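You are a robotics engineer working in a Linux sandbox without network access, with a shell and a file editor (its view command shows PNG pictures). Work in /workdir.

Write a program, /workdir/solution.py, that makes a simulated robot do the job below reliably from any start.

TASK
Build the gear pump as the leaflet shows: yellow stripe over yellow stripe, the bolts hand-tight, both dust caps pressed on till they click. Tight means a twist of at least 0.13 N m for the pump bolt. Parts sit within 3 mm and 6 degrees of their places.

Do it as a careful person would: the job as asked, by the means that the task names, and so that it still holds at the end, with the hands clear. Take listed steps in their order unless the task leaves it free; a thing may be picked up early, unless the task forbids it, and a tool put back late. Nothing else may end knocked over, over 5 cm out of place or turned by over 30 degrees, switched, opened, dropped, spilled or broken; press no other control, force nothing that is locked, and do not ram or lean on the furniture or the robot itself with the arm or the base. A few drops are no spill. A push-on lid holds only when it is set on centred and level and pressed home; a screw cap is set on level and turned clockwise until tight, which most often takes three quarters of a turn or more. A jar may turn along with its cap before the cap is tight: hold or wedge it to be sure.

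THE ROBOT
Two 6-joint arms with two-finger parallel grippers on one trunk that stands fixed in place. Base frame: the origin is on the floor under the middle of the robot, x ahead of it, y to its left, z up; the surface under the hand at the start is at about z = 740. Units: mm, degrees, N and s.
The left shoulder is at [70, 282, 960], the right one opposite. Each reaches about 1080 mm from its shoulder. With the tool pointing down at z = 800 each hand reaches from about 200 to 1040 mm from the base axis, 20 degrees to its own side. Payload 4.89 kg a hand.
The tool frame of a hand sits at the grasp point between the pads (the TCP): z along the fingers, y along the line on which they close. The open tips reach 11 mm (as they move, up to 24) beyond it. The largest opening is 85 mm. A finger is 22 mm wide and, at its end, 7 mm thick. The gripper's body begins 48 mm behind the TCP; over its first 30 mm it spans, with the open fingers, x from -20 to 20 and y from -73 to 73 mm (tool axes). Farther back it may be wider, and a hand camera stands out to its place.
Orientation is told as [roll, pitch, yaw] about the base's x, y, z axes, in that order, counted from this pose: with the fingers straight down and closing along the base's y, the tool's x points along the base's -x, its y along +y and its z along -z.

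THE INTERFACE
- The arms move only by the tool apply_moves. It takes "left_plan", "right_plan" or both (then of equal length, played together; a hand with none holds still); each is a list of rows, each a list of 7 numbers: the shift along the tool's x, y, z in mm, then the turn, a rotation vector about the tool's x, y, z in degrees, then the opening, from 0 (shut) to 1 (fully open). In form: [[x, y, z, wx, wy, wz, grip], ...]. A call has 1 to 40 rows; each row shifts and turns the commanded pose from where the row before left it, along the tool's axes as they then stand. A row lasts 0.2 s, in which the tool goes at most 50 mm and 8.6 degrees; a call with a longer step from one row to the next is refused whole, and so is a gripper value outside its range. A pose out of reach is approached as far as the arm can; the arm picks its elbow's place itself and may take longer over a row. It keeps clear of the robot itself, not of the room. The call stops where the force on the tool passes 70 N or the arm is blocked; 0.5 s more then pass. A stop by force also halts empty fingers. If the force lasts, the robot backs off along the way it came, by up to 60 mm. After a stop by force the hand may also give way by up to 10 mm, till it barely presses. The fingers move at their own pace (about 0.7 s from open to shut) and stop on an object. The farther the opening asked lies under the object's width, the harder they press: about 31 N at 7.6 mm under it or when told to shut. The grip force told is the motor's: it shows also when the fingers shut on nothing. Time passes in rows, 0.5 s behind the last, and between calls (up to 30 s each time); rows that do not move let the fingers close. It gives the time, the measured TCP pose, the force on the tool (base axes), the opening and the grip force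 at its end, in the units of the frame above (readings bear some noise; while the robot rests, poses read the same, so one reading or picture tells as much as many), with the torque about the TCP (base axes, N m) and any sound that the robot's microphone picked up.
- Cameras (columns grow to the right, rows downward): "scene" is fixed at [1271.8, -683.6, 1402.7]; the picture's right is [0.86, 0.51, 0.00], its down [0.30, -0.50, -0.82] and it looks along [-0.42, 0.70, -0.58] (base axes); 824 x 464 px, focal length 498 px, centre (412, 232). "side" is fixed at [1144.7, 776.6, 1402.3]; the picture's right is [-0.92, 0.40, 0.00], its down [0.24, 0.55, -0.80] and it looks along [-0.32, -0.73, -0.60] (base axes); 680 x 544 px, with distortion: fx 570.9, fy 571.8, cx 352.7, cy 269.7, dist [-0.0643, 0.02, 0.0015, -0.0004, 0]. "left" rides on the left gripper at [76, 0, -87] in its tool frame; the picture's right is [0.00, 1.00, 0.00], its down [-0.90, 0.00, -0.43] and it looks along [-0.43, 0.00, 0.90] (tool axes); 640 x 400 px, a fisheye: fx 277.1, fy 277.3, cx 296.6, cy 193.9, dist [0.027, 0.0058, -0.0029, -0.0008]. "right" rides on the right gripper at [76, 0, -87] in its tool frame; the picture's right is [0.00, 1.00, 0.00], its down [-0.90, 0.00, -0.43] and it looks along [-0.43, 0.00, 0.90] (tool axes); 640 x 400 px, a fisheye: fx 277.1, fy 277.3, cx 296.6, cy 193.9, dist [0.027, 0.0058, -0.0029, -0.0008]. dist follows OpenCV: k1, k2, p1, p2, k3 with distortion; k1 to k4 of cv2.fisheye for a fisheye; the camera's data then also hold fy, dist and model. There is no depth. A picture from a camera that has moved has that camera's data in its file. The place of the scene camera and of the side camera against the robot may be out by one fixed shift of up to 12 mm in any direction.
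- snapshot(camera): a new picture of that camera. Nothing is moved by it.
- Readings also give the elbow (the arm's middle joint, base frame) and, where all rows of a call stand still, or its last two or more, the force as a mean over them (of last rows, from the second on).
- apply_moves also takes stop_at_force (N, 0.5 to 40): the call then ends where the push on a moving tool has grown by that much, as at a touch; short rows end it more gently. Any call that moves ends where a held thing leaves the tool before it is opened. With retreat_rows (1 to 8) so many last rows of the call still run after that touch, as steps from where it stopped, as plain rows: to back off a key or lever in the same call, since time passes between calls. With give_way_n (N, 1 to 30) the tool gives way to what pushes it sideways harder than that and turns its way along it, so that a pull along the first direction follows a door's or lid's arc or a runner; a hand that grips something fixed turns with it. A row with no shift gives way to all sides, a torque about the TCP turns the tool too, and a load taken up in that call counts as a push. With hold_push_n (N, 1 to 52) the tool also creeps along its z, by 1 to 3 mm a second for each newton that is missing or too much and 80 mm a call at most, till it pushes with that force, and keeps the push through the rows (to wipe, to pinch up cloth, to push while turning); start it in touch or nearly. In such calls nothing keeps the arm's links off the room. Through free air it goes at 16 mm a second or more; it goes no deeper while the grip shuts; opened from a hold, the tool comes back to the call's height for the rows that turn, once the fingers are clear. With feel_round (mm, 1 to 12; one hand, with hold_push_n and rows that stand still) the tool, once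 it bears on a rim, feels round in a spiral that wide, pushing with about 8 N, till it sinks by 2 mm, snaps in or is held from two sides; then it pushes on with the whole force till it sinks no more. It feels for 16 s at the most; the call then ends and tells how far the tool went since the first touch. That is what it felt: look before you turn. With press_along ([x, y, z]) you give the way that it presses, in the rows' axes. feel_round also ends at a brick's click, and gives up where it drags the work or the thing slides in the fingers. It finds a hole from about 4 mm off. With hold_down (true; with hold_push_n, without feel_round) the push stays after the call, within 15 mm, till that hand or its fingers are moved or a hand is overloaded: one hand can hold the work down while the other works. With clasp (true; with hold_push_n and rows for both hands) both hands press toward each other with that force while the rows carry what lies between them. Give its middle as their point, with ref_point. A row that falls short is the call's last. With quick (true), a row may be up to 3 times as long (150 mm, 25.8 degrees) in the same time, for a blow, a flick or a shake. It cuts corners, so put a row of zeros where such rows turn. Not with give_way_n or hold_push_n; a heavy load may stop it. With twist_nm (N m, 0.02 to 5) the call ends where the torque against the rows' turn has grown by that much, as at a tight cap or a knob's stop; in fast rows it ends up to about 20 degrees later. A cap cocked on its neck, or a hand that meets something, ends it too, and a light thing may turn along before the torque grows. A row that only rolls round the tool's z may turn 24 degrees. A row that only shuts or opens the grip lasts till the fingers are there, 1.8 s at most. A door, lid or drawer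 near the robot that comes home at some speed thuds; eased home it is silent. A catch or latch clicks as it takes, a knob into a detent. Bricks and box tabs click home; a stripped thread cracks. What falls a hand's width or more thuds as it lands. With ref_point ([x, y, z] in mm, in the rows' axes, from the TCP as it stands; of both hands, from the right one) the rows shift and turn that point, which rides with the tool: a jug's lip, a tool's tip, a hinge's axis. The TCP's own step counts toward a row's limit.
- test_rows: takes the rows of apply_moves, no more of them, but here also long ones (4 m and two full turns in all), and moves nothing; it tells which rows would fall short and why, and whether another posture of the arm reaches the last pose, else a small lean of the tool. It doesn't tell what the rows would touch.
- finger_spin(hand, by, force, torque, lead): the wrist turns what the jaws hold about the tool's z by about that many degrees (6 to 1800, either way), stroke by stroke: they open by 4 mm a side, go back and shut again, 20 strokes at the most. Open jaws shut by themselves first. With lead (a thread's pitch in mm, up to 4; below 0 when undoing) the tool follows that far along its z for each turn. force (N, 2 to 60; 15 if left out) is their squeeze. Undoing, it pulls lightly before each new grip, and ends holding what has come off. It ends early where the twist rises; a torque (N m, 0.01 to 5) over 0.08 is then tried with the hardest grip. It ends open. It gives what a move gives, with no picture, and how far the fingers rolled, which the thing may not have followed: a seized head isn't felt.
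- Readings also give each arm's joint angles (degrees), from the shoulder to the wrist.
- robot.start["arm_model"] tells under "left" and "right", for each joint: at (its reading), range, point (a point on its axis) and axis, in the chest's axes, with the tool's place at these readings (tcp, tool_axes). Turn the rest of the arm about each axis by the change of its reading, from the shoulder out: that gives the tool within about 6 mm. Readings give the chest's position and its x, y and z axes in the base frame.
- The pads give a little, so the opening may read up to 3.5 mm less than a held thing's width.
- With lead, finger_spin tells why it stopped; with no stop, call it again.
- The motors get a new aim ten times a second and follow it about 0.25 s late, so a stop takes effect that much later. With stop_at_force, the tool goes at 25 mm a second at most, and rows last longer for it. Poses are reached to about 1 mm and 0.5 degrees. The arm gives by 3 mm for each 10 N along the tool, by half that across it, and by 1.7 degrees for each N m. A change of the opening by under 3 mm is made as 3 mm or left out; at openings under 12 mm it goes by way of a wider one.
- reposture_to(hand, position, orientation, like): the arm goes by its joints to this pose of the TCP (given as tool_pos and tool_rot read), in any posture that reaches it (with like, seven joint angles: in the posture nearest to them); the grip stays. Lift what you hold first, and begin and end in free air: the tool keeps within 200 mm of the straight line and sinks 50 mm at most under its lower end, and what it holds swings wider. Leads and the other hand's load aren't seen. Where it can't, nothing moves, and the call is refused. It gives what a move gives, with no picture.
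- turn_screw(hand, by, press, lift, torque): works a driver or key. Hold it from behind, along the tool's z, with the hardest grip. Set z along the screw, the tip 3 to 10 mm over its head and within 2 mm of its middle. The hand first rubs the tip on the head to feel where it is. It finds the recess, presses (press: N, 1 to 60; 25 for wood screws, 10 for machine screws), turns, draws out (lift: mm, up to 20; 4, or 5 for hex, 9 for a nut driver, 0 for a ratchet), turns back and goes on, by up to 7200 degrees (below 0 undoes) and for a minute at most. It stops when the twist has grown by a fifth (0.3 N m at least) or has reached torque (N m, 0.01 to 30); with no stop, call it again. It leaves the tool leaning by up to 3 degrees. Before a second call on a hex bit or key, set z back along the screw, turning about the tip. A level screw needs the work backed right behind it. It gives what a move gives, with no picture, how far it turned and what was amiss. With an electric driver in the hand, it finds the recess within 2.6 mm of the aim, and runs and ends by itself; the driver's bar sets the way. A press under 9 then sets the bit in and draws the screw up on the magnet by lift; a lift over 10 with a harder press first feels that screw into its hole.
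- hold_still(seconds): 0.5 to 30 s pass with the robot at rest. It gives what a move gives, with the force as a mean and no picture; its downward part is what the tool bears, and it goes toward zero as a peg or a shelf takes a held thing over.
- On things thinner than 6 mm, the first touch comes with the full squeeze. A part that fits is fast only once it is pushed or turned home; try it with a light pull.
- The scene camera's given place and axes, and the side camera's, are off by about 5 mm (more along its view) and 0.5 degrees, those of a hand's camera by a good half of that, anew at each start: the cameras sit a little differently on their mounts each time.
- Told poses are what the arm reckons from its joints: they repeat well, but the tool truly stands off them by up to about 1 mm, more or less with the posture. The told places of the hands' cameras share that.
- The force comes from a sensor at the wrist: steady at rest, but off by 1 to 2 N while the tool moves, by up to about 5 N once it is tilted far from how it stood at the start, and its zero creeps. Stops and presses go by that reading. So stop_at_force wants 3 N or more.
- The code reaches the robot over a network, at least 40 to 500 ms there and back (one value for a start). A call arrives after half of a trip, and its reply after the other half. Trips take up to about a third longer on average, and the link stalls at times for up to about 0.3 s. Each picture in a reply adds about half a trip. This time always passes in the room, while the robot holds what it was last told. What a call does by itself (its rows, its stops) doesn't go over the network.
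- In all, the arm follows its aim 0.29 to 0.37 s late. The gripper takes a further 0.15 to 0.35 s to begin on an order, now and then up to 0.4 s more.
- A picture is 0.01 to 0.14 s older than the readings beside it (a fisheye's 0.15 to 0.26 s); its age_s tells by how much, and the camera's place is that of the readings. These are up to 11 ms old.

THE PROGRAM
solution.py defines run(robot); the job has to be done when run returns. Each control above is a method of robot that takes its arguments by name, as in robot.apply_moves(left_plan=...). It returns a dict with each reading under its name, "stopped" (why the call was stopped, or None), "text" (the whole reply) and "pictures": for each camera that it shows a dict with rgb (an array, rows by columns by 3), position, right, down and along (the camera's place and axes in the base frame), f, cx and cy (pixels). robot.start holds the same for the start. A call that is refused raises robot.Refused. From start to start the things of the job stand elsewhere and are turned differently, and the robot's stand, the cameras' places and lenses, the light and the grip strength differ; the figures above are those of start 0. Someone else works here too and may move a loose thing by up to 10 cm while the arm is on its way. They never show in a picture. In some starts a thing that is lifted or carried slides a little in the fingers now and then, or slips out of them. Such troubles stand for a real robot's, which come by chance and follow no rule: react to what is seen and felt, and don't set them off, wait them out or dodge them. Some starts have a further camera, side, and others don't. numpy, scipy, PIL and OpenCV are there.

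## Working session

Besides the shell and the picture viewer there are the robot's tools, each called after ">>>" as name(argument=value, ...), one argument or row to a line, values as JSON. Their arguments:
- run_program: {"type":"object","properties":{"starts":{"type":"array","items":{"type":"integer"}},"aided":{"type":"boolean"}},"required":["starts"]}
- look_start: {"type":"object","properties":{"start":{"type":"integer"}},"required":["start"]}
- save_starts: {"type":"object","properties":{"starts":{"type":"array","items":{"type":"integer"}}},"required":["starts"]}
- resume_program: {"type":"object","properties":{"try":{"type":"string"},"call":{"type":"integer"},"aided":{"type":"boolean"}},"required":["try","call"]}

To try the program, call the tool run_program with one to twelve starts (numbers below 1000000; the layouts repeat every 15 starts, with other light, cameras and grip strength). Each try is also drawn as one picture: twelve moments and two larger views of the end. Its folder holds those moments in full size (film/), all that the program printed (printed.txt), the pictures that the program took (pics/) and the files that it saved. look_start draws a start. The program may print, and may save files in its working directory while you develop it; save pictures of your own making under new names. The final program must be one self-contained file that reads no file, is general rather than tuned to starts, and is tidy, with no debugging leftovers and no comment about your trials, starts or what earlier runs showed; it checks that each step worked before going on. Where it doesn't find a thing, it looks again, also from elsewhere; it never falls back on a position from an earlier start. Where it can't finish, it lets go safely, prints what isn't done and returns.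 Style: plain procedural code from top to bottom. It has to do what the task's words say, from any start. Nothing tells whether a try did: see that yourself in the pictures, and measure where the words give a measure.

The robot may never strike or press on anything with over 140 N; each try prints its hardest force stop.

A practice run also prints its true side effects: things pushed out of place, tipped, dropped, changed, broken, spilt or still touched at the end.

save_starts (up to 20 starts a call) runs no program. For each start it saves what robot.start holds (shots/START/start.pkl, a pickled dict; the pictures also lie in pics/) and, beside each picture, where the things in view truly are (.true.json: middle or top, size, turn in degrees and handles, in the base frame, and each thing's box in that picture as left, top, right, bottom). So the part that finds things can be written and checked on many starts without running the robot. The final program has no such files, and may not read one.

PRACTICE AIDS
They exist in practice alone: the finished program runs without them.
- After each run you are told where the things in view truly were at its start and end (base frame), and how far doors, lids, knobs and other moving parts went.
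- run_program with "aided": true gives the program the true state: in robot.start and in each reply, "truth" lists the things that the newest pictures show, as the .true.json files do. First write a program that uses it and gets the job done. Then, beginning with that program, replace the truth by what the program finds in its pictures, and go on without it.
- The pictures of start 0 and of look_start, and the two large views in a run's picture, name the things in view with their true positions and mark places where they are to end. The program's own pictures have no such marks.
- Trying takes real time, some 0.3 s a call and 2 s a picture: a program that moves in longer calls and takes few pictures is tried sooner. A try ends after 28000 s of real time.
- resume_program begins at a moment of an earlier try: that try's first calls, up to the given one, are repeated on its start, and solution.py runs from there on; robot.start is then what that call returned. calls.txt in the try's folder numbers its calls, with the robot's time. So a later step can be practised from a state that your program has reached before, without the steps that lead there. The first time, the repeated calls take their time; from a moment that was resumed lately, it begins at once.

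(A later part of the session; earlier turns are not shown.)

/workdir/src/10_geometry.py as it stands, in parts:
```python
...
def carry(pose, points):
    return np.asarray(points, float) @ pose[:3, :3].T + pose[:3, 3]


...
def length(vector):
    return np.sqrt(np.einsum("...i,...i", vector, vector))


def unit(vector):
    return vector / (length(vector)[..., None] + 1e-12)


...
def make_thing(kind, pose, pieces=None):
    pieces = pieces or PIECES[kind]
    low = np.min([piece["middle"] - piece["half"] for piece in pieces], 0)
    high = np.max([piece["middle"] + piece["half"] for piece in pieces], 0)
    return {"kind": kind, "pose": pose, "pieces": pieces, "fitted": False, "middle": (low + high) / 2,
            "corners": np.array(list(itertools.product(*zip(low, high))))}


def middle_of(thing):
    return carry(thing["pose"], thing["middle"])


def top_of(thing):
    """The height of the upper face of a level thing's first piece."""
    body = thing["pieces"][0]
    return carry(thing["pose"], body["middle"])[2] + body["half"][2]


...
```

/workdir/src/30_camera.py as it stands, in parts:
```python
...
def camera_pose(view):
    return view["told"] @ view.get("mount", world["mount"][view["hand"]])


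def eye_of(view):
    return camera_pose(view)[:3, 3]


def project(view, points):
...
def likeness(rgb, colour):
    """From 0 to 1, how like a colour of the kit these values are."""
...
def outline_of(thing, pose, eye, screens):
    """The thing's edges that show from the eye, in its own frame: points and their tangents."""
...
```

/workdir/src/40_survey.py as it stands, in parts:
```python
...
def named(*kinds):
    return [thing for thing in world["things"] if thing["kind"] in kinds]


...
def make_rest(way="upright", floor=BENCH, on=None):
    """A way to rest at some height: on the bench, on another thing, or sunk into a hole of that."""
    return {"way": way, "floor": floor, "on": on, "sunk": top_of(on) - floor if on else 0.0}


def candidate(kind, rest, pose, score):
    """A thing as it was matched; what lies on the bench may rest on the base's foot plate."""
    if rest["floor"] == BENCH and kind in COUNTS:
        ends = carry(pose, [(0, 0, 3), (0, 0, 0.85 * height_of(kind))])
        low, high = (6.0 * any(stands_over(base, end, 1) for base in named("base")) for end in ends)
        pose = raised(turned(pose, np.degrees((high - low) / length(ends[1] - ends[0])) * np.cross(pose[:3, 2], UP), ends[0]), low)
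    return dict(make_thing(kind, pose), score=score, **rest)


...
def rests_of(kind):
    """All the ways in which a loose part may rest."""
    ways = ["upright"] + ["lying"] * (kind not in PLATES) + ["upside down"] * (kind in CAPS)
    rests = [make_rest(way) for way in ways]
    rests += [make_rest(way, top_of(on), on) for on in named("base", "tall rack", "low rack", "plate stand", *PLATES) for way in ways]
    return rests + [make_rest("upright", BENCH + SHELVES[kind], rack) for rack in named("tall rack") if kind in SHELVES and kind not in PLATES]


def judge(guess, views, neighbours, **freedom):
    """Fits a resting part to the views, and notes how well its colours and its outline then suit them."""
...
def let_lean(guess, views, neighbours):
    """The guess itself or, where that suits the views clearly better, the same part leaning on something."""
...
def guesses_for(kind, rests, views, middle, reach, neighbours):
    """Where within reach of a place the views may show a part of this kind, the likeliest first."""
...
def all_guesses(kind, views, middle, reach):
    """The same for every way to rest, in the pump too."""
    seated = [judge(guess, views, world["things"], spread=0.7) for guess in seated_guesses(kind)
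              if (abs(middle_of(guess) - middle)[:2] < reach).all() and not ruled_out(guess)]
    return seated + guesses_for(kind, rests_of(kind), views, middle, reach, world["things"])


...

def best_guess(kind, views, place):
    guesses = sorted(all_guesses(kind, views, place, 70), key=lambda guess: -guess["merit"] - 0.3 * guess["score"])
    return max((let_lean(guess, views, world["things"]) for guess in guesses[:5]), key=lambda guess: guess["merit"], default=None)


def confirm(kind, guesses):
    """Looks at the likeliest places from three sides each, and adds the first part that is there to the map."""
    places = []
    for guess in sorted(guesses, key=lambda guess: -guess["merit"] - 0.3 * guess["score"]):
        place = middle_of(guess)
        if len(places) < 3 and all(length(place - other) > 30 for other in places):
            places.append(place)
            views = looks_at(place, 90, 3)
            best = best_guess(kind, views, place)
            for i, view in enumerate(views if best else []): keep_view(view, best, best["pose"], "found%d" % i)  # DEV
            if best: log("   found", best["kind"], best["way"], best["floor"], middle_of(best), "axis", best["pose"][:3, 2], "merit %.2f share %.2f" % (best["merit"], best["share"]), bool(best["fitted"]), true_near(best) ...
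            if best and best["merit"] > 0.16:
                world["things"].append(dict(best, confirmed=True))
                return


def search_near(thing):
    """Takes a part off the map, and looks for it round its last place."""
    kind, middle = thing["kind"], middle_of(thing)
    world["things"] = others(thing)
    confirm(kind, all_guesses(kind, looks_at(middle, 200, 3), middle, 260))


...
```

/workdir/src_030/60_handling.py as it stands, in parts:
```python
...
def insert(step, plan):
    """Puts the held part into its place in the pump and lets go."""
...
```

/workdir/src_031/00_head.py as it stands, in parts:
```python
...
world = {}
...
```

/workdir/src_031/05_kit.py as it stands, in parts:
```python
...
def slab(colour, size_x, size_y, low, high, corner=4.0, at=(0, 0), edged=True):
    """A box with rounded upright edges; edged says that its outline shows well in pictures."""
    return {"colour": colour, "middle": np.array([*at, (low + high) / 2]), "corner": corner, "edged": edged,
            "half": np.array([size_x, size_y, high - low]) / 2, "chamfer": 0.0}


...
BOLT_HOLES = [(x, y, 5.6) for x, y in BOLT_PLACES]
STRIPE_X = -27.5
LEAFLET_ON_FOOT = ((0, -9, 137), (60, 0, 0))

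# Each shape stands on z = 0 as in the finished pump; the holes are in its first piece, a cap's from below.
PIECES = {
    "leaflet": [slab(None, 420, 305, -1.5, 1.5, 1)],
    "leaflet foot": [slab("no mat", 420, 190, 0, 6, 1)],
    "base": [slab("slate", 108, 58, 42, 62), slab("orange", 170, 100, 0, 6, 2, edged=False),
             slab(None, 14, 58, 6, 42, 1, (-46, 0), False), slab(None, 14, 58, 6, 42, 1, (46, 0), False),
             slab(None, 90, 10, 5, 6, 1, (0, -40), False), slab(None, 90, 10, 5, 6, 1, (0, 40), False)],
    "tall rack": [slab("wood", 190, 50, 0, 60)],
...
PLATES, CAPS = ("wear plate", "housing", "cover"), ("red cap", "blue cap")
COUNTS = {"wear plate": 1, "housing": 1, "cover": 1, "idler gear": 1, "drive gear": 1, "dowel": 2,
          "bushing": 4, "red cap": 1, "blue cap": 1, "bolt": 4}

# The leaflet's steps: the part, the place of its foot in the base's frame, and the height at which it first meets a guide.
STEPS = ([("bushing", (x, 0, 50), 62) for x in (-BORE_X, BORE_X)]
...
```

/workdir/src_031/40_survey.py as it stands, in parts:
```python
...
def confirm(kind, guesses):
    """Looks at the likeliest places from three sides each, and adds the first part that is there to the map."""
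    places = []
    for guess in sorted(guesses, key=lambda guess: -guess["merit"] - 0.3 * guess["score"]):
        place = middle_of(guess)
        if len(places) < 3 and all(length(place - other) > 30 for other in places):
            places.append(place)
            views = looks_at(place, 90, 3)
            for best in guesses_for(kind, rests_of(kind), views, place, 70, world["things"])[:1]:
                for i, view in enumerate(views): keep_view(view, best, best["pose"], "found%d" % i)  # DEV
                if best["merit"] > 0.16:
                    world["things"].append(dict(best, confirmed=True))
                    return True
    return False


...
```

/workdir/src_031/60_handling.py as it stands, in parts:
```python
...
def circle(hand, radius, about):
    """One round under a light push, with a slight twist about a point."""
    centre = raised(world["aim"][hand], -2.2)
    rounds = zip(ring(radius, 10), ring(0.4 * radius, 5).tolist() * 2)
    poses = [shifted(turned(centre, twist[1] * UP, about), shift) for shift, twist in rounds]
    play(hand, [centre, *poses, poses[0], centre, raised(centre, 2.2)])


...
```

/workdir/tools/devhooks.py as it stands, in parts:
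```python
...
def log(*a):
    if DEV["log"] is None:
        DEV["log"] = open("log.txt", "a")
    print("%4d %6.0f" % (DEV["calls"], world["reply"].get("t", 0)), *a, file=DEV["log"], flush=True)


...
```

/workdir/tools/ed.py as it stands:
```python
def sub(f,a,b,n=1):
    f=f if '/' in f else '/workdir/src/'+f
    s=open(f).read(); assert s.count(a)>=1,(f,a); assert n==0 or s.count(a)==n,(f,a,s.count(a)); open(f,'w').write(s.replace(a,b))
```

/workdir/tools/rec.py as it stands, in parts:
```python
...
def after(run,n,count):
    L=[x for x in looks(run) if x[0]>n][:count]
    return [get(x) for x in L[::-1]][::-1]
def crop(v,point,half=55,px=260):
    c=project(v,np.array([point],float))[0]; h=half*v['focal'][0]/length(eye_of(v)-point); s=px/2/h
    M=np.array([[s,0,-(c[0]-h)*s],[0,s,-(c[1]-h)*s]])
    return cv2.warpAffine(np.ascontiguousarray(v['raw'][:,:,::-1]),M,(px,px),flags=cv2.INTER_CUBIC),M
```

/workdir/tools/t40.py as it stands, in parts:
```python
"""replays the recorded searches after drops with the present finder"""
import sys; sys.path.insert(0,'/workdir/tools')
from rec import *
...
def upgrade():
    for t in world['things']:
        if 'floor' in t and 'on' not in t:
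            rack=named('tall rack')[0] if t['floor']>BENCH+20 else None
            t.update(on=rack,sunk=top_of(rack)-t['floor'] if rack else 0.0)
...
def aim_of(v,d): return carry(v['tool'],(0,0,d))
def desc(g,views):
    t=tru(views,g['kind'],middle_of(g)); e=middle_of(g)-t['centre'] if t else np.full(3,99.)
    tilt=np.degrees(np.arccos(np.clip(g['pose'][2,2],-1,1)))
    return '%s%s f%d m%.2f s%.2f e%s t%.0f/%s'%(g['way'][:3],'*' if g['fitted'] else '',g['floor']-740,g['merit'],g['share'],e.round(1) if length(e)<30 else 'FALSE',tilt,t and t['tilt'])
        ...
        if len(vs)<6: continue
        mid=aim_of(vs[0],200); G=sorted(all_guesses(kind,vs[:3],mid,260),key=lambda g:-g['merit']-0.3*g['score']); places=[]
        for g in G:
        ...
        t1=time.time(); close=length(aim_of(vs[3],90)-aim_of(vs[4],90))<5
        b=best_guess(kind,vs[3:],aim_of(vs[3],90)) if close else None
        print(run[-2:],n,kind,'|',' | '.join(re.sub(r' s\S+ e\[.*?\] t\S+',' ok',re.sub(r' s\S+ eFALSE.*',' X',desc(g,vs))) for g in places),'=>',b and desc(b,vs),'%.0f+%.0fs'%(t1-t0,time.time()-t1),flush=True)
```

View /workdir/view/a.png

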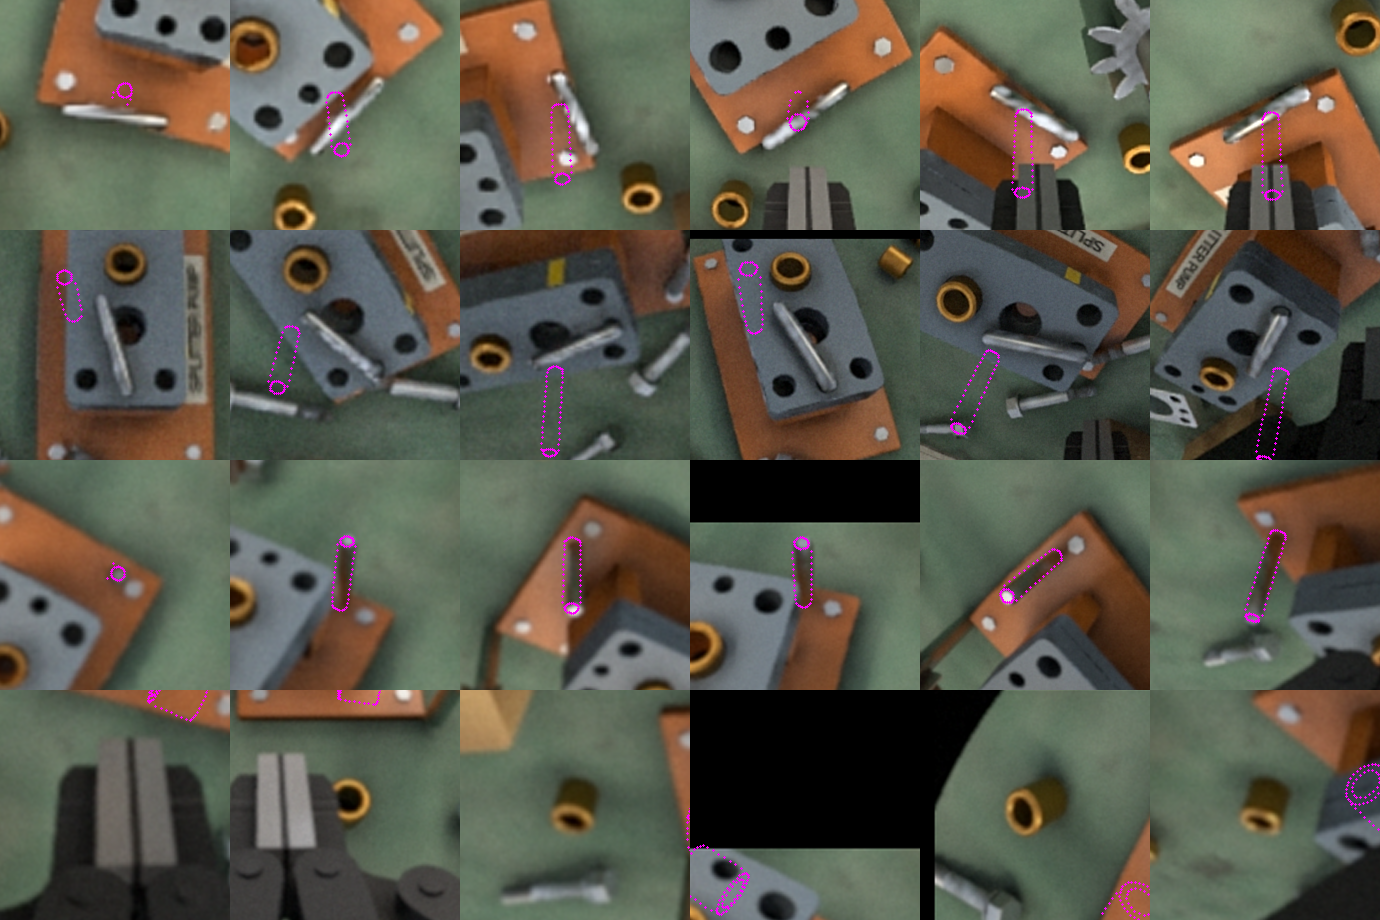

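```bash
cd /workdir && cat > /tmp/e.py <<'E'
import sys; sys.path.insert(0,'/workdir/tools')
from ed import sub
sub('05_kit.py','''slab("orange", 170, 100, 0, 6, 2, edged=False),
             slab(None, 14, 58, 6, 42, 1, (-46, 0), False), slab(None, 14, 58, 6, 42, 1, (46, 0), False),
             slab(None, 90, 10, 5, 6, 1, (0, -40), False), slab(None, 90, 10, 5, 6, 1, (0, 40), False)],''','''slab("orange", 170, 100, 0, FOOT_PLATE, 2, edged=False),
             *(slab(None, 14, 58, FOOT_PLATE, 42, 1, (x, 0), False) for x in (-46, 46)),
             *(slab(None, 90, 10, 7, FOOT_PLATE, 1, (0, y), False) for y in (-40, 40))],''')
sub('05_kit.py','STRIPE_X = -27.5\n','STRIPE_X = -27.5\nFOOT_PLATE = 8.0\n')
f='40_survey.py'
sub(f,'low, high = (6.0 * any(','low, high = (FOOT_PLATE * any(')
sub(f,'''    rests = [make_rest(way) for way in ways]
    rests += [make_rest(way, top_of(on), on) for on in named("base", "tall rack", "low rack", "plate stand", *PLATES) for way in ways]
''','''    tops = named("base", "tall rack", "low rack", "plate stand", *PLATES)
    tops += [make_thing("foot plate", base["pose"], base["pieces"][1:2]) for base in named("base")]
    rests = [make_rest(way) for way in ways]
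    rests += [make_rest(way, top_of(on), on) for on in tops for way in ways if on["pieces"][0]["colour"] != PIECES[kind][0]["colour"]]
''')
sub(f,'''    return seated + guesses_for(kind, rests_of(kind), views, middle, reach, world["things"])
''','''    neighbours = [other for other in world["things"] if kind not in PLATES or other["fitted"] or other["kind"] not in SMALL]
    return seated + [guess for guess in guesses_for(kind, rests_of(kind), views, middle, reach, neighbours)
                     if all(length(middle_of(guess) - middle_of(other)) > 4 for other in seated)]
''')
sub('05_kit.py','''          "bushing": 4, "red cap": 1, "blue cap": 1, "bolt": 4}
''','''          "bushing": 4, "red cap": 1, "blue cap": 1, "bolt": 4}
SMALL = [kind for kind in COUNTS if kind not in PLATES]
''')
sub(f,'''def best_guess(kind, views, place):
    guesses = sorted(all_guesses(kind, views, place, 70), key=lambda guess: -guess["merit"] - 0.3 * guess["score"])
    return max((let_lean(guess, views, world["things"]) for guess in guesses[:5]), key=lambda guess: guess["merit"], default=None)
''','''def likeliest(guesses):
    return sorted(guesses, key=lambda guess: -guess["merit"] - 0.3 * guess["score"] + 0.06 * bool(guess["on"]))


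def best_guess(first, views):
    """What close views make of the place of a first guess."""
    guesses = likeliest(all_guesses(first["kind"], views, middle_of(first), 70))[:4]
    guesses += [] if first["fitted"] else [judge(first, views, world["things"])]
    return max((let_lean(guess, views, world["things"]) for guess in guesses), key=lambda guess: guess["merit"], default=first)
''')
sub(f,'''    for guess in sorted(guesses, key=lambda guess: -guess["merit"] - 0.3 * guess["score"]):
        place = middle_of(guess)''','''    for guess in likeliest(guesses):
        place = middle_of(guess)''')
sub(f,'best = best_guess(kind, views, place)','best = best_guess(guess, views)')
sub(f,'enumerate(views if best else [])','enumerate(views)')
sub(f,'if best: log(','log(')
sub(f,'if best and best["merit"] > 0.16:','if best["merit"] > 0.16 and best["share"] > 0.42:')
sub(f,'def confirm(kind, guesses):','def confirm(guesses):')
sub(f,'confirm(kind, all_guesses(','confirm(all_guesses(',2)
sub('/workdir/tools/t40.py',"G=sorted(all_guesses(kind,vs[:3],mid,260),key=lambda g:-g['merit']-0.3*g['score'])","G=likeliest(all_guesses(kind,vs[:3],mid,260))")
sub('/workdir/tools/t40.py',"b=best_guess(kind,vs[3:],aim_of(vs[3],90)) if close else None","near=[g for g in places if length((middle_of(g)-aim_of(vs[3],90))[:2])<70]; b=best_guess(near[0],vs[3:]) if close and near else None")
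sub('/workdir/tools/t40.py',"        if 'floor' in t and","        if t['kind']=='base': t['pieces']=PIECES['base']\n        if 'floor' in t and")
E
python /tmp/e.py; (python tools/t40.py 031_start4 031_start50 031_start52 > /tmp/o1 2>&1 & python tools/t40.py 031_start5[3-9] 030_ 027_ > /tmp/o2 2>&1; wait); cat /tmp/o1 /tmp/o2 | sed -E 's/ +/ /g; s/\[ /[/g' | grep -v -E "^[0-9]+ [0-9]+ [a-z ]+ \| (lyi|upr) f0 m0\.[2-9][0-9] ok .*=> (lyi|upr) f0 m0\.[2-9]. s0\.[5-9]. e\[-?[01]\.[0-9]? -?[01]\.[0-9]? -?0\.[0-9]? ?\]"
```

```text
45 120 bushing | lyi f60 m0.07 X | lyi f0 m0.04 X | lyi f0 m0.02 X => lyi f0 m0.03 s0.33 eFALSE t90/0 2+2s
45 424 drive gear | upr* f14 m0.29 ok | upr f0 m0.04 X | upr f0 m0.00 X => upr f0 m0.00 s0.00 eFALSE t0/0 4+0s
47 268 dowel | upr* f50 m0.35 ok | upr f61 m0.11 ok | upr f0 m0.05 X => upr* f50 m0.18 s0.70 e[0.3 0. -0.1] t0/0 2+1s
47 518 wear plate | upr* f62 m0.62 ok | upr f61 m0.12 X | upr f0 m0.01 X => None 1+0s
48 284 dowel | upr* f50 m0.26 ok | lyi f62 m0.14 X | lyi f21 m0.15 X => upr* f50 m0.39 s0.97 e[0.4 -0.2 0.1] t0/0 2+1s
48 662 idler gear | lyi f0 m0.10 X | upr* f52 m0.07 X | lyi f60 m0.08 X => lyi f0 m0.10 s0.65 eFALSE t90/90 3+3s
48 824 drive gear | upr f0 m0.40 ok | lyi f0 m0.13 X | upr* f14 m0.09 X => upr f8 m0.32 s0.79 e[-0.1 -0.6 0.1] t0/0 5+3s
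49 120 bushing | lyi f0 m0.45 ok | lyi f0 m0.03 X | lyi f0 m0.01 X => lyi f0 m0.19 s0.44 e[0. 0.2 0. ] t90/90 2+1s
49 264 dowel | lyi f0 m0.23 ok | lyi f22 m0.19 X | upr f22 m0.18 X => lyi f7 m0.25 s0.58 e[-0.2 0.3 -0.4] t90/90 2+2s
49 362 dowel | lyi f27 m0.20 X | upr f0 m0.08 X | upr f0 m0.04 X => upr f0 m0.11 s0.32 eFALSE t0/0 2+1s
50 216 bushing | upr f61 m0.38 ok | lyi f0 m0.05 X | lyi f0 m0.04 X => upr f61 m0.55 s0.84 e[0.6 -0.9 -0.4] t0/0 2+1s
50 290 dowel | lyi f61 m0.19 ok | lyi f22 m0.15 X | lyi f22 m0.12 X => lyi f61 m0.13 s0.54 e[0.2 23.5 -0.4] t90/90 2+2s
50 447 dowel | lyi f0 m0.39 X | upr f0 m0.16 ok | lyi f0 m0.18 ok => lyi f0 m0.35 s0.59 eFALSE t90/90 2+2s
50 968 idler gear | lyi f0 m0.46 ok | lyi f0 m0.04 X | upr* f52 m0.08 X => lyi f0 m0.36 s0.71 e[0.7 -0.1 -1.4] t91/90 2+2s
52 176 bushing | lyi f60 m0.20 X | lyi f0 m0.05 X | lyi f0 m0.03 X => lyi f0 m0.03 s0.37 eFALSE t90/0 2+2s
52 249 dowel | upr f7 m0.39 ok | lyi f61 m0.11 X | upr f0 m0.10 X => upr f61 m0.08 s0.25 eFALSE t0/0 2+1s
53 476 dowel | lyi f60 m0.42 ok | upr f0 m0.05 X | lyi f60 m0.14 X => lyi f60 m0.32 s0.64 e[-1.5 0.3 0. ] t90/90 2+1s
54 375 drive gear | lyi f0 m0.09 ok | lyi f0 m0.04 ok | upr f0 m0.05 X => None 4+0s
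55 255 dowel | lyi f0 m0.35 ok | upr f61 m0.08 X | lyi f61 m0.09 X => lyi f0 m0.45 s0.76 e[0.2 -0.7 -1.7] t90/90 1+1s
55 573 cover | upr* f92 m0.45 ok => None 2+0s
57 461 wear plate | upr f0 m0.30 ok | upr f0 m0.07 X | upr* f62 m0.00 X => upr f0 m0.72 s0.98 e[0.7 -0.2 1. ] t10/10 1+4s
58 259 dowel | lyi f0 m0.32 ok | lyi f61 m0.15 X | upr f0 m0.06 X => lyi f0 m0.26 s0.62 e[-0.2 -0. -1.7] t90/90 2+1s
58 343 dowel | lyi f0 m0.37 ok | upr f21 m0.19 X | lyi f21 m0.17 X => lyi f0 m0.36 s0.67 e[-0.3 -0.7 -1.8] t90/90 2+1s
59 257 bushing | lyi f62 m0.27 ok | lyi f0 m0.02 X | lyi f0 m0.00 X => lyi f0 m0.03 s0.32 eFALSE t90/0 2+2s
59 352 dowel | lyi f0 m0.40 ok | lyi f62 m0.09 ok | upr f0 m0.08 X => lyi f0 m0.28 s0.56 e[-0.5 -2.5 0. ] t90/90 2+1s
```

```bash
cd /workdir && tail -3 /tmp/o2 | cut -c1-200; grep -E "^(52 389|58 399|49 704|57 596)" /tmp/o1 /tmp/o2; cat > /tmp/a.py <<'E'
import sys; sys.path.insert(0,'/workdir/tools')
from t40 import *
rows=[]
for run,n,kind,p in (('031_start50',290,'dowel',(845,126,806)),):
    vs=after(run,n,6); upgrade(); p=np.array(p,float)
    G=likeliest(all_guesses(kind,vs[:3],p,260))
    for g in G[:3]: print('   ',desc(g,vs),'%.2f'%g['score'])
    g=G[0]; g2=judge(g,vs[3:],world['things']); print(desc(g2,vs))
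    for g in (g,g2):
      row=[]
      for v in vs:
        im,M=crop(v,p,45,230)
        for q in project(v,carry(g['pose'],outline_of(g,g['pose'],eye_of(v),[])[0]))@M[:,:2].T+M[:,2]: cv2.circle(im,(int(q[0]),int(q[1])),1,(255,0,255),-1)
        row.append(im)
      rows.append(np.hstack(row))
    row=[]
    for v in vs:
        w=dict(v,raw=np.repeat((255*likeness(v['rgb'],'grey'))[...,None],3,2).astype(np.uint8)); row.append(crop(w,p,45,230)[0])
    rows.append(np.hstack(row))
cv2.imwrite('/workdir/view/a.png',np.vstack(rows[:4]))
E
python /tmp/a.py
```

```text
59 352 dowel | lyi f0 m0.40 ok | lyi f62 m0.09 ok | upr f0 m0.08 X => lyi f0 m0.28 s0.56 e[-0.5 -2.5  0. ] t90/90 2+1s
59 485 wear plate | upr f0 m0.54 ok | upr* f62 m0.02 X => upr f0 m0.59 s0.99 e[ 0.2 -0.9 -0. ] t0/0 1+3s
59 600 wear plate | upr f0 m0.47 ok | upr f0 m0.04 X | upr* f62 m0.01 X => upr f0 m0.53 s0.94 e[ 0.3 -1.4  0. ] t5/5 1+3s
/tmp/o1:49 704 drive gear | lyi f0 m0.23 ok | lyi f0 m0.12 X | upr f0 m0.04 X => lyi f0 m0.35 s0.67 e[-1.   0.9 -0.1] t77/78 3+2s
/tmp/o1:52 389 wear plate | upr f0 m0.23 ok | upr f0 m0.13 X | upr* f62 m0.01 X => upr f0 m0.86 s0.95 e[ 0.9  0.1 -0.6] t20/159 1+3s
/tmp/o2:57 596 drive gear | lyi f0 m0.21 ok | lyi f0 m0.08 X | upr f0 m0.04 X => lyi f0 m0.25 s0.61 e[0.3 0.5 0.6] t78/78 4+3s
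/tmp/o2:58 399 wear plate | upr f0 m0.25 ok | upr f0 m0.04 X | upr f0 m0.02 X => upr f0 m0.76 s0.95 e[-0.8 -0.6 -0.7] t17/17 1+3s
    lyi f61 m0.19 s0.66 e[-8.6 24.7 -0.4] t90/90 0.34
    lyi f61 m0.19 s0.63 e[-8.5 24.8 -0.4] t90/90 0.34
    lyi f22 m0.18 s0.61 eFALSE t90/90 0.27
lyi f61 m0.09 s0.41 e[-9.6 24.3 -0.4] t90/90
```

View /workdir/view/a.png

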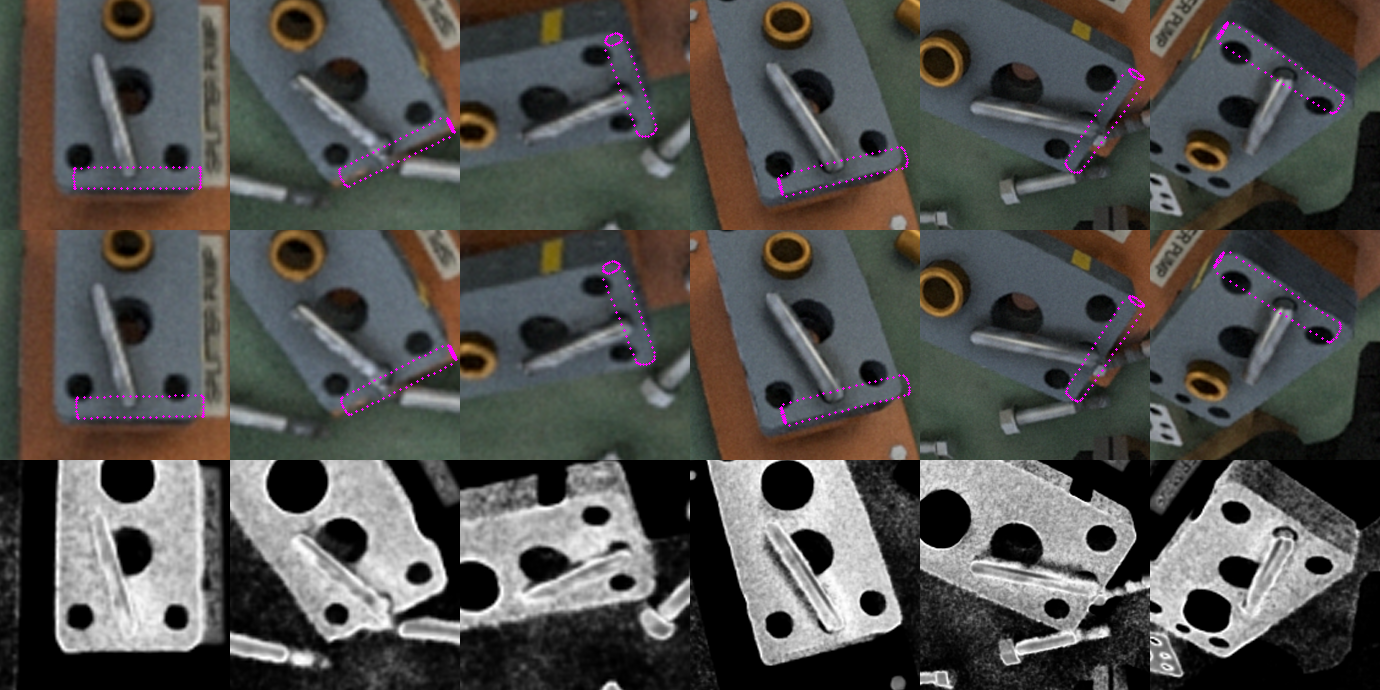

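```bash
cd /workdir && grep -n 'floor"\]\|"fitted"\|fitted=' src/[5-7]*.py src/20*.py | cut -c1-190; cat tools/t10.py; cat tools/t30.py
```

```text
src/50_grips.py:134:               for thing in named("base", *PLATES) if thing["fitted"] or thing["kind"] == "base")
src/50_grips.py:337:    return [thing for thing in named(*kinds) if not thing["fitted"]]
src/50_grips.py:350:        for more_plans in (swing_plans, drag_plans, slide_plans, sweep_plans) if thing["floor"] == BENCH else []:
src/50_grips.py:355:    if least_cost(plans) > least_cost(options) + 4 and thing["floor"] < BENCH + 45:
src/60_handling.py:85:    rise = 65 + BENCH - thing["floor"] if thing["floor"] > BENCH + 20 else 3
src/60_handling.py:267:            thing.update(fitted=True, way="upright")
src/70_run.py:16:        return set_down(hand, held["from"], 60 + BENCH - held["from"][2, 3] if held["thing"]["floor"] > BENCH + 20 else 0)
src/70_run.py:56:    return thing["fitted"]
src/70_run.py:76:        thing.update(fitted=False, floor=BENCH)
src/70_run.py:99:        if not (thing and thing["fitted"]):
src/70_run.py:111:        if thing["floor"] == BENCH and thing["score"] < 0.24:
src/70_run.py:121:        awkward = [thing for thing in loose(*COUNTS) if thing["floor"] == BENCH and gets_out_of_reach(thing)]
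from t4 import *
def scene(s):
    world.update(pickle.load(open(f'data/map{s}.pkl','rb'))); P=truepump(s)
    keep=[t for t in world['things'] if t['kind'] in('leaflet','leaflet foot','clutter','bolt')]
    if P[0,3]==860: keep=[t for t in keep if t['kind']!='clutter']+[dict(t,pose=shifted(t['pose'],(0,P[1,3]+100,0))) for t in pickle.load(open('data/clutter7.pkl','rb'))]
    T=[make_thing('base',P),make_thing('tall rack',P@flat(-213,110,0)),make_thing('low rack',P@flat(200,90,0))]; world['things']=keep+T
    for t in truths(s):
        k=t['name']
        if k in COUNTS and k!='bolt':
            T.append(candidate(k,'upright',740+SHELVES.get(k,0),flat(*t['centre'][:2],740+SHELVES.get(k,0),t['yaw']),1))
            if k=='wear plate': T.append(make_thing('plate stand',flat(*t['centre'][:2],740,t['yaw'])))
    world['things']=keep+T; world['pump']={h:P for h in SIDE}; world['cover shift']=np.eye(4); world['steps']=list(STEPS)
    world['aim']={h:flat(600,520*SIDE[h],1090)@DOWN for h in SIDE}
REAL={0:15,1:16,3:18,4:19,5:20,6:21,7:22,8:23,9:24,11:26,12:27,14:29}
_scene=scene
def scene(s):
    _scene(s)
    if s in REAL:
        real=pickle.load(open(f'runs/027_start{REAL[s]}/wmap.pkl','rb'))[0]['things']
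        K=('leaflet','leaflet foot','clutter','bolt')
        for t in real:
            if t['kind']=='clutter':
                for p in t['pieces']: p['half']=p['half']-(3,3,1.5); p['middle']=p['middle']-(0,0,1.5)
        world['things']=[t for t in world['things'] if t['kind'] not in K]+[t for t in real if t['kind'] in K]
    for t in named('leaflet'): t['home']=t['pose'][:3,3]
STAT=[]
def desc(T):
    j=T[:3,2]; return f"tilt {np.degrees(np.arccos(-j[2]))*(-1 if T[2,0]>0 else 1):.0f}"
def sim(th0,step):
    o=''
    try:
      for k in range(5):
        t1=time.time(); th,p=plan_move(th0,step)
        if not p: raise Trouble('no grip')
        h=p['hand']
        m=p['move'].__name__
        if m not in('fit','fetch'):
            o+=f" {m.upper()} {h[0]}{p['shift'][:2].round() if 'shift' in p else ''}{desc(p['tool'])[4:]}/{p['cost']:.1f}({time.time()-t1:.0f}s)"
            if m=='slide_leaflet':
                for t in named('leaflet','leaflet foot'): t['pose']=shifted(t['pose'],p['shift'])
            else:
                if find_route(h,world['aim'][h],p['tool']@frame((0,0,-55)),hand_balls(0),obstacles(h),False) is None: o+=' NOROUTE0'
                th['pose']=p['to']
                if m=='sweep': th['pose']=candidate(th['kind'],th['way'],740,flat(*middle_of(th)[:2],740,yaw_of(th['pose']@inverse(resting(th['kind'],th['way']))))@resting(th['kind'],th['way']),1)['pose']
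            if not step: break
            continue
        g=p['grip']; p.setdefault('way',None)
        o+=(' ['+th['kind']+']' if th is not th0 else '')+f" {h[0]}{desc(p['from']@g['tool'])[4:]}/{p['cost']:.1f}"+('>' if p['way'] else '')+(f'({time.time()-t1:.0f}s)' if time.time()-t1>3.5 else '')
        a=p['from']@g['tool']@frame((0,0,-55)); r=find_route(h,world['aim'][h],a,hand_balls(g['open']),obstacles(h),False)
        if r is None: o+=' NOROUTE1'
        b=raised(p['to'],25 if p['way'] else step[2]-step[1][2]+10)@g['tool']
        sk=carry(inverse(g['tool']),skin_of(th['kind'])); balls=np.vstack([hand_balls(g['width']),np.c_[sk,0*sk[:,0]]])
        st=raised(p['from']@g['tool'],20 if th['floor']<760 else 50)
        if not np.isfinite(joints_for(h,st)).all(): st=a
        t1=time.time(); r=find_route(h,st,b,balls,obstacles(h,th),True); t1=time.time()-t1
        if r is None: o+=' NOROUTE2'
        else:
            def expo(r):
                if r is None: return 0,0
                d=length(np.diff(r[:,:3,3],axis=0)); z=(r[1:,2,:3]@sk.T+r[1:,2,3:]).min(1)-740; return d.sum(),d[z>40].sum()
            STAT.append((*expo(r),*expo(find_route(h,st,b,balls,obstacles(h,th),False)),t1))
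        world['aim'][h]=raised(b,20) if np.isfinite(joints_for(h,raised(b,20))).all() else b
        if p['way']: th.update(pose=p['rest'],way=p['way'],floor=740)
        if th is th0 and (not p['way'] or not step): break
    except Trouble as e: o+=' TROUBLE '+str(e)
    return o
if __name__=='__main__':
  for s in map(int,sys.argv[1:]):
    scene(s); out=[]; t0=time.time()
    for th in loose(*COUNTS):
        for k in range(4):
            if th['floor']==740 and gets_out_of_reach(th): out.append('EARLY '+th['kind']+sim(th,None))
    for step in STEPS:
        th=min(loose(step[0]),key=lambda t:least_cost(pick_options(t)))
        o=step[0]+sim(th,step); world['steps'].pop(0)
        th.update(pose=seat_pose('left',step),fitted=True,way='upright')
        if any(k in o for k in('>','NO','TROU','(')) or float(o.split('/')[-1].split(',')[0])>5: out.append(o)
        if step[0]=='bolt': th['pose']=raised(th['pose'],-6)
    print(s,f'{time.time()-t0:.0f}s',np.mean(STAT,0).round(1),'; '.join(out),flush=True); STAT.clear()
"""monte carlo of dropped parts: t30.py seed count [kinds]"""
from t10 import *
from why import why
seed,count=int(sys.argv[1]),int(sys.argv[2]); kinds=[k.replace('_',' ') for k in sys.argv[3:]]
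runs=[31,33,39,44,36,38,32,40,43,35,30]
def sample(i):
    R=np.random.default_rng(i)
    while True:
        n=R.integers(17); step=STEPS[n]; k=step[0]
        if kinds and k not in kinds: continue
        run=R.choice(runs); world.update(pickle.load(open(f'runs/030_start{run}/w{n:02d}.pkl','rb'))[0]); world['failed']=[]
        th=loose(k)[R.integers(len(loose(k)))]; a,b=middle_of(th),world['pump']['left'][:3,3]
        way='upright' if k in PLATES else 'lying' if k=='bolt' or R.uniform()<0.8 else R.choice(['upright','upside down']) if k in CAPS else 'upright'
        for _ in range(50):
            p=a+R.uniform(0,1.1)*(b-a)+R.normal(0,45,3)
            c=candidate(k,way,BENCH,flat(p[0],p[1],BENCH,R.uniform(0,360))@resting(k,way),1)
            if distance_to(others(th),carry(c['pose'],skin_of(k))).min()>-0.5:
                th.update(c); return run,n,th,step
if __name__=='__main__':
  bad=0
  for i in (range(seed,seed+count) if count else map(int,os.environ['I'].split())):
    run,n,th,step=sample(i); m=middle_of(th); d=carry(inverse(world['pump']['left']),m); ax=th['pose'][:3,2]@world['pump']['left'][:3,:3]; way=th['way']; t0=time.time()
    o=sim(th,step); fail='TROU' in o or 'NOROUTE' in o or o.rstrip(')s0123456789(').endswith('>') or o.count('/')>=5
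    bad+=fail
    if fail or o.count('/')>3 or not count: print('FAIL' if fail else 'long',i,run,step[0],way,m.round(),'pump',d[:2].round(),ax[:2].round(1),o[:150],flush=True)
  print('failed',bad,'of',count)
```

```bash
cd /workdir && cat > /tmp/a.py <<'E'
import sys; sys.path.insert(0,'/workdir/tools')
from rec import *
vs=after('031_start45',0,16); ims=[]
for v in (vs[0],vs[1],vs[2],vs[9]):
    im=np.ascontiguousarray(v['raw'][:,:,::-1]); 
    for x,z,c in ((397,800,(255,0,255)),(423,800,(255,0,255)),(423,820,(0,255,255)),(446,740,(255,255,0)),(423,740,(0,0,255))):
        P=np.array([(x,y,z) for y in range(-700,700,20)],float)
        ok=unit(P-eye_of(v))@camera_pose(v)[:3,2]>0.3
        for q in project(v,P[ok]): cv2.circle(im,(int(q[0]),int(q[1])),1,c,-1)
    ims.append(im)
cv2.imwrite('/workdir/view/a.png',np.vstack([np.hstack(ims[:2]),np.hstack(ims[2:])]))
E
python /tmp/a.py
```

```text
(no output)
```

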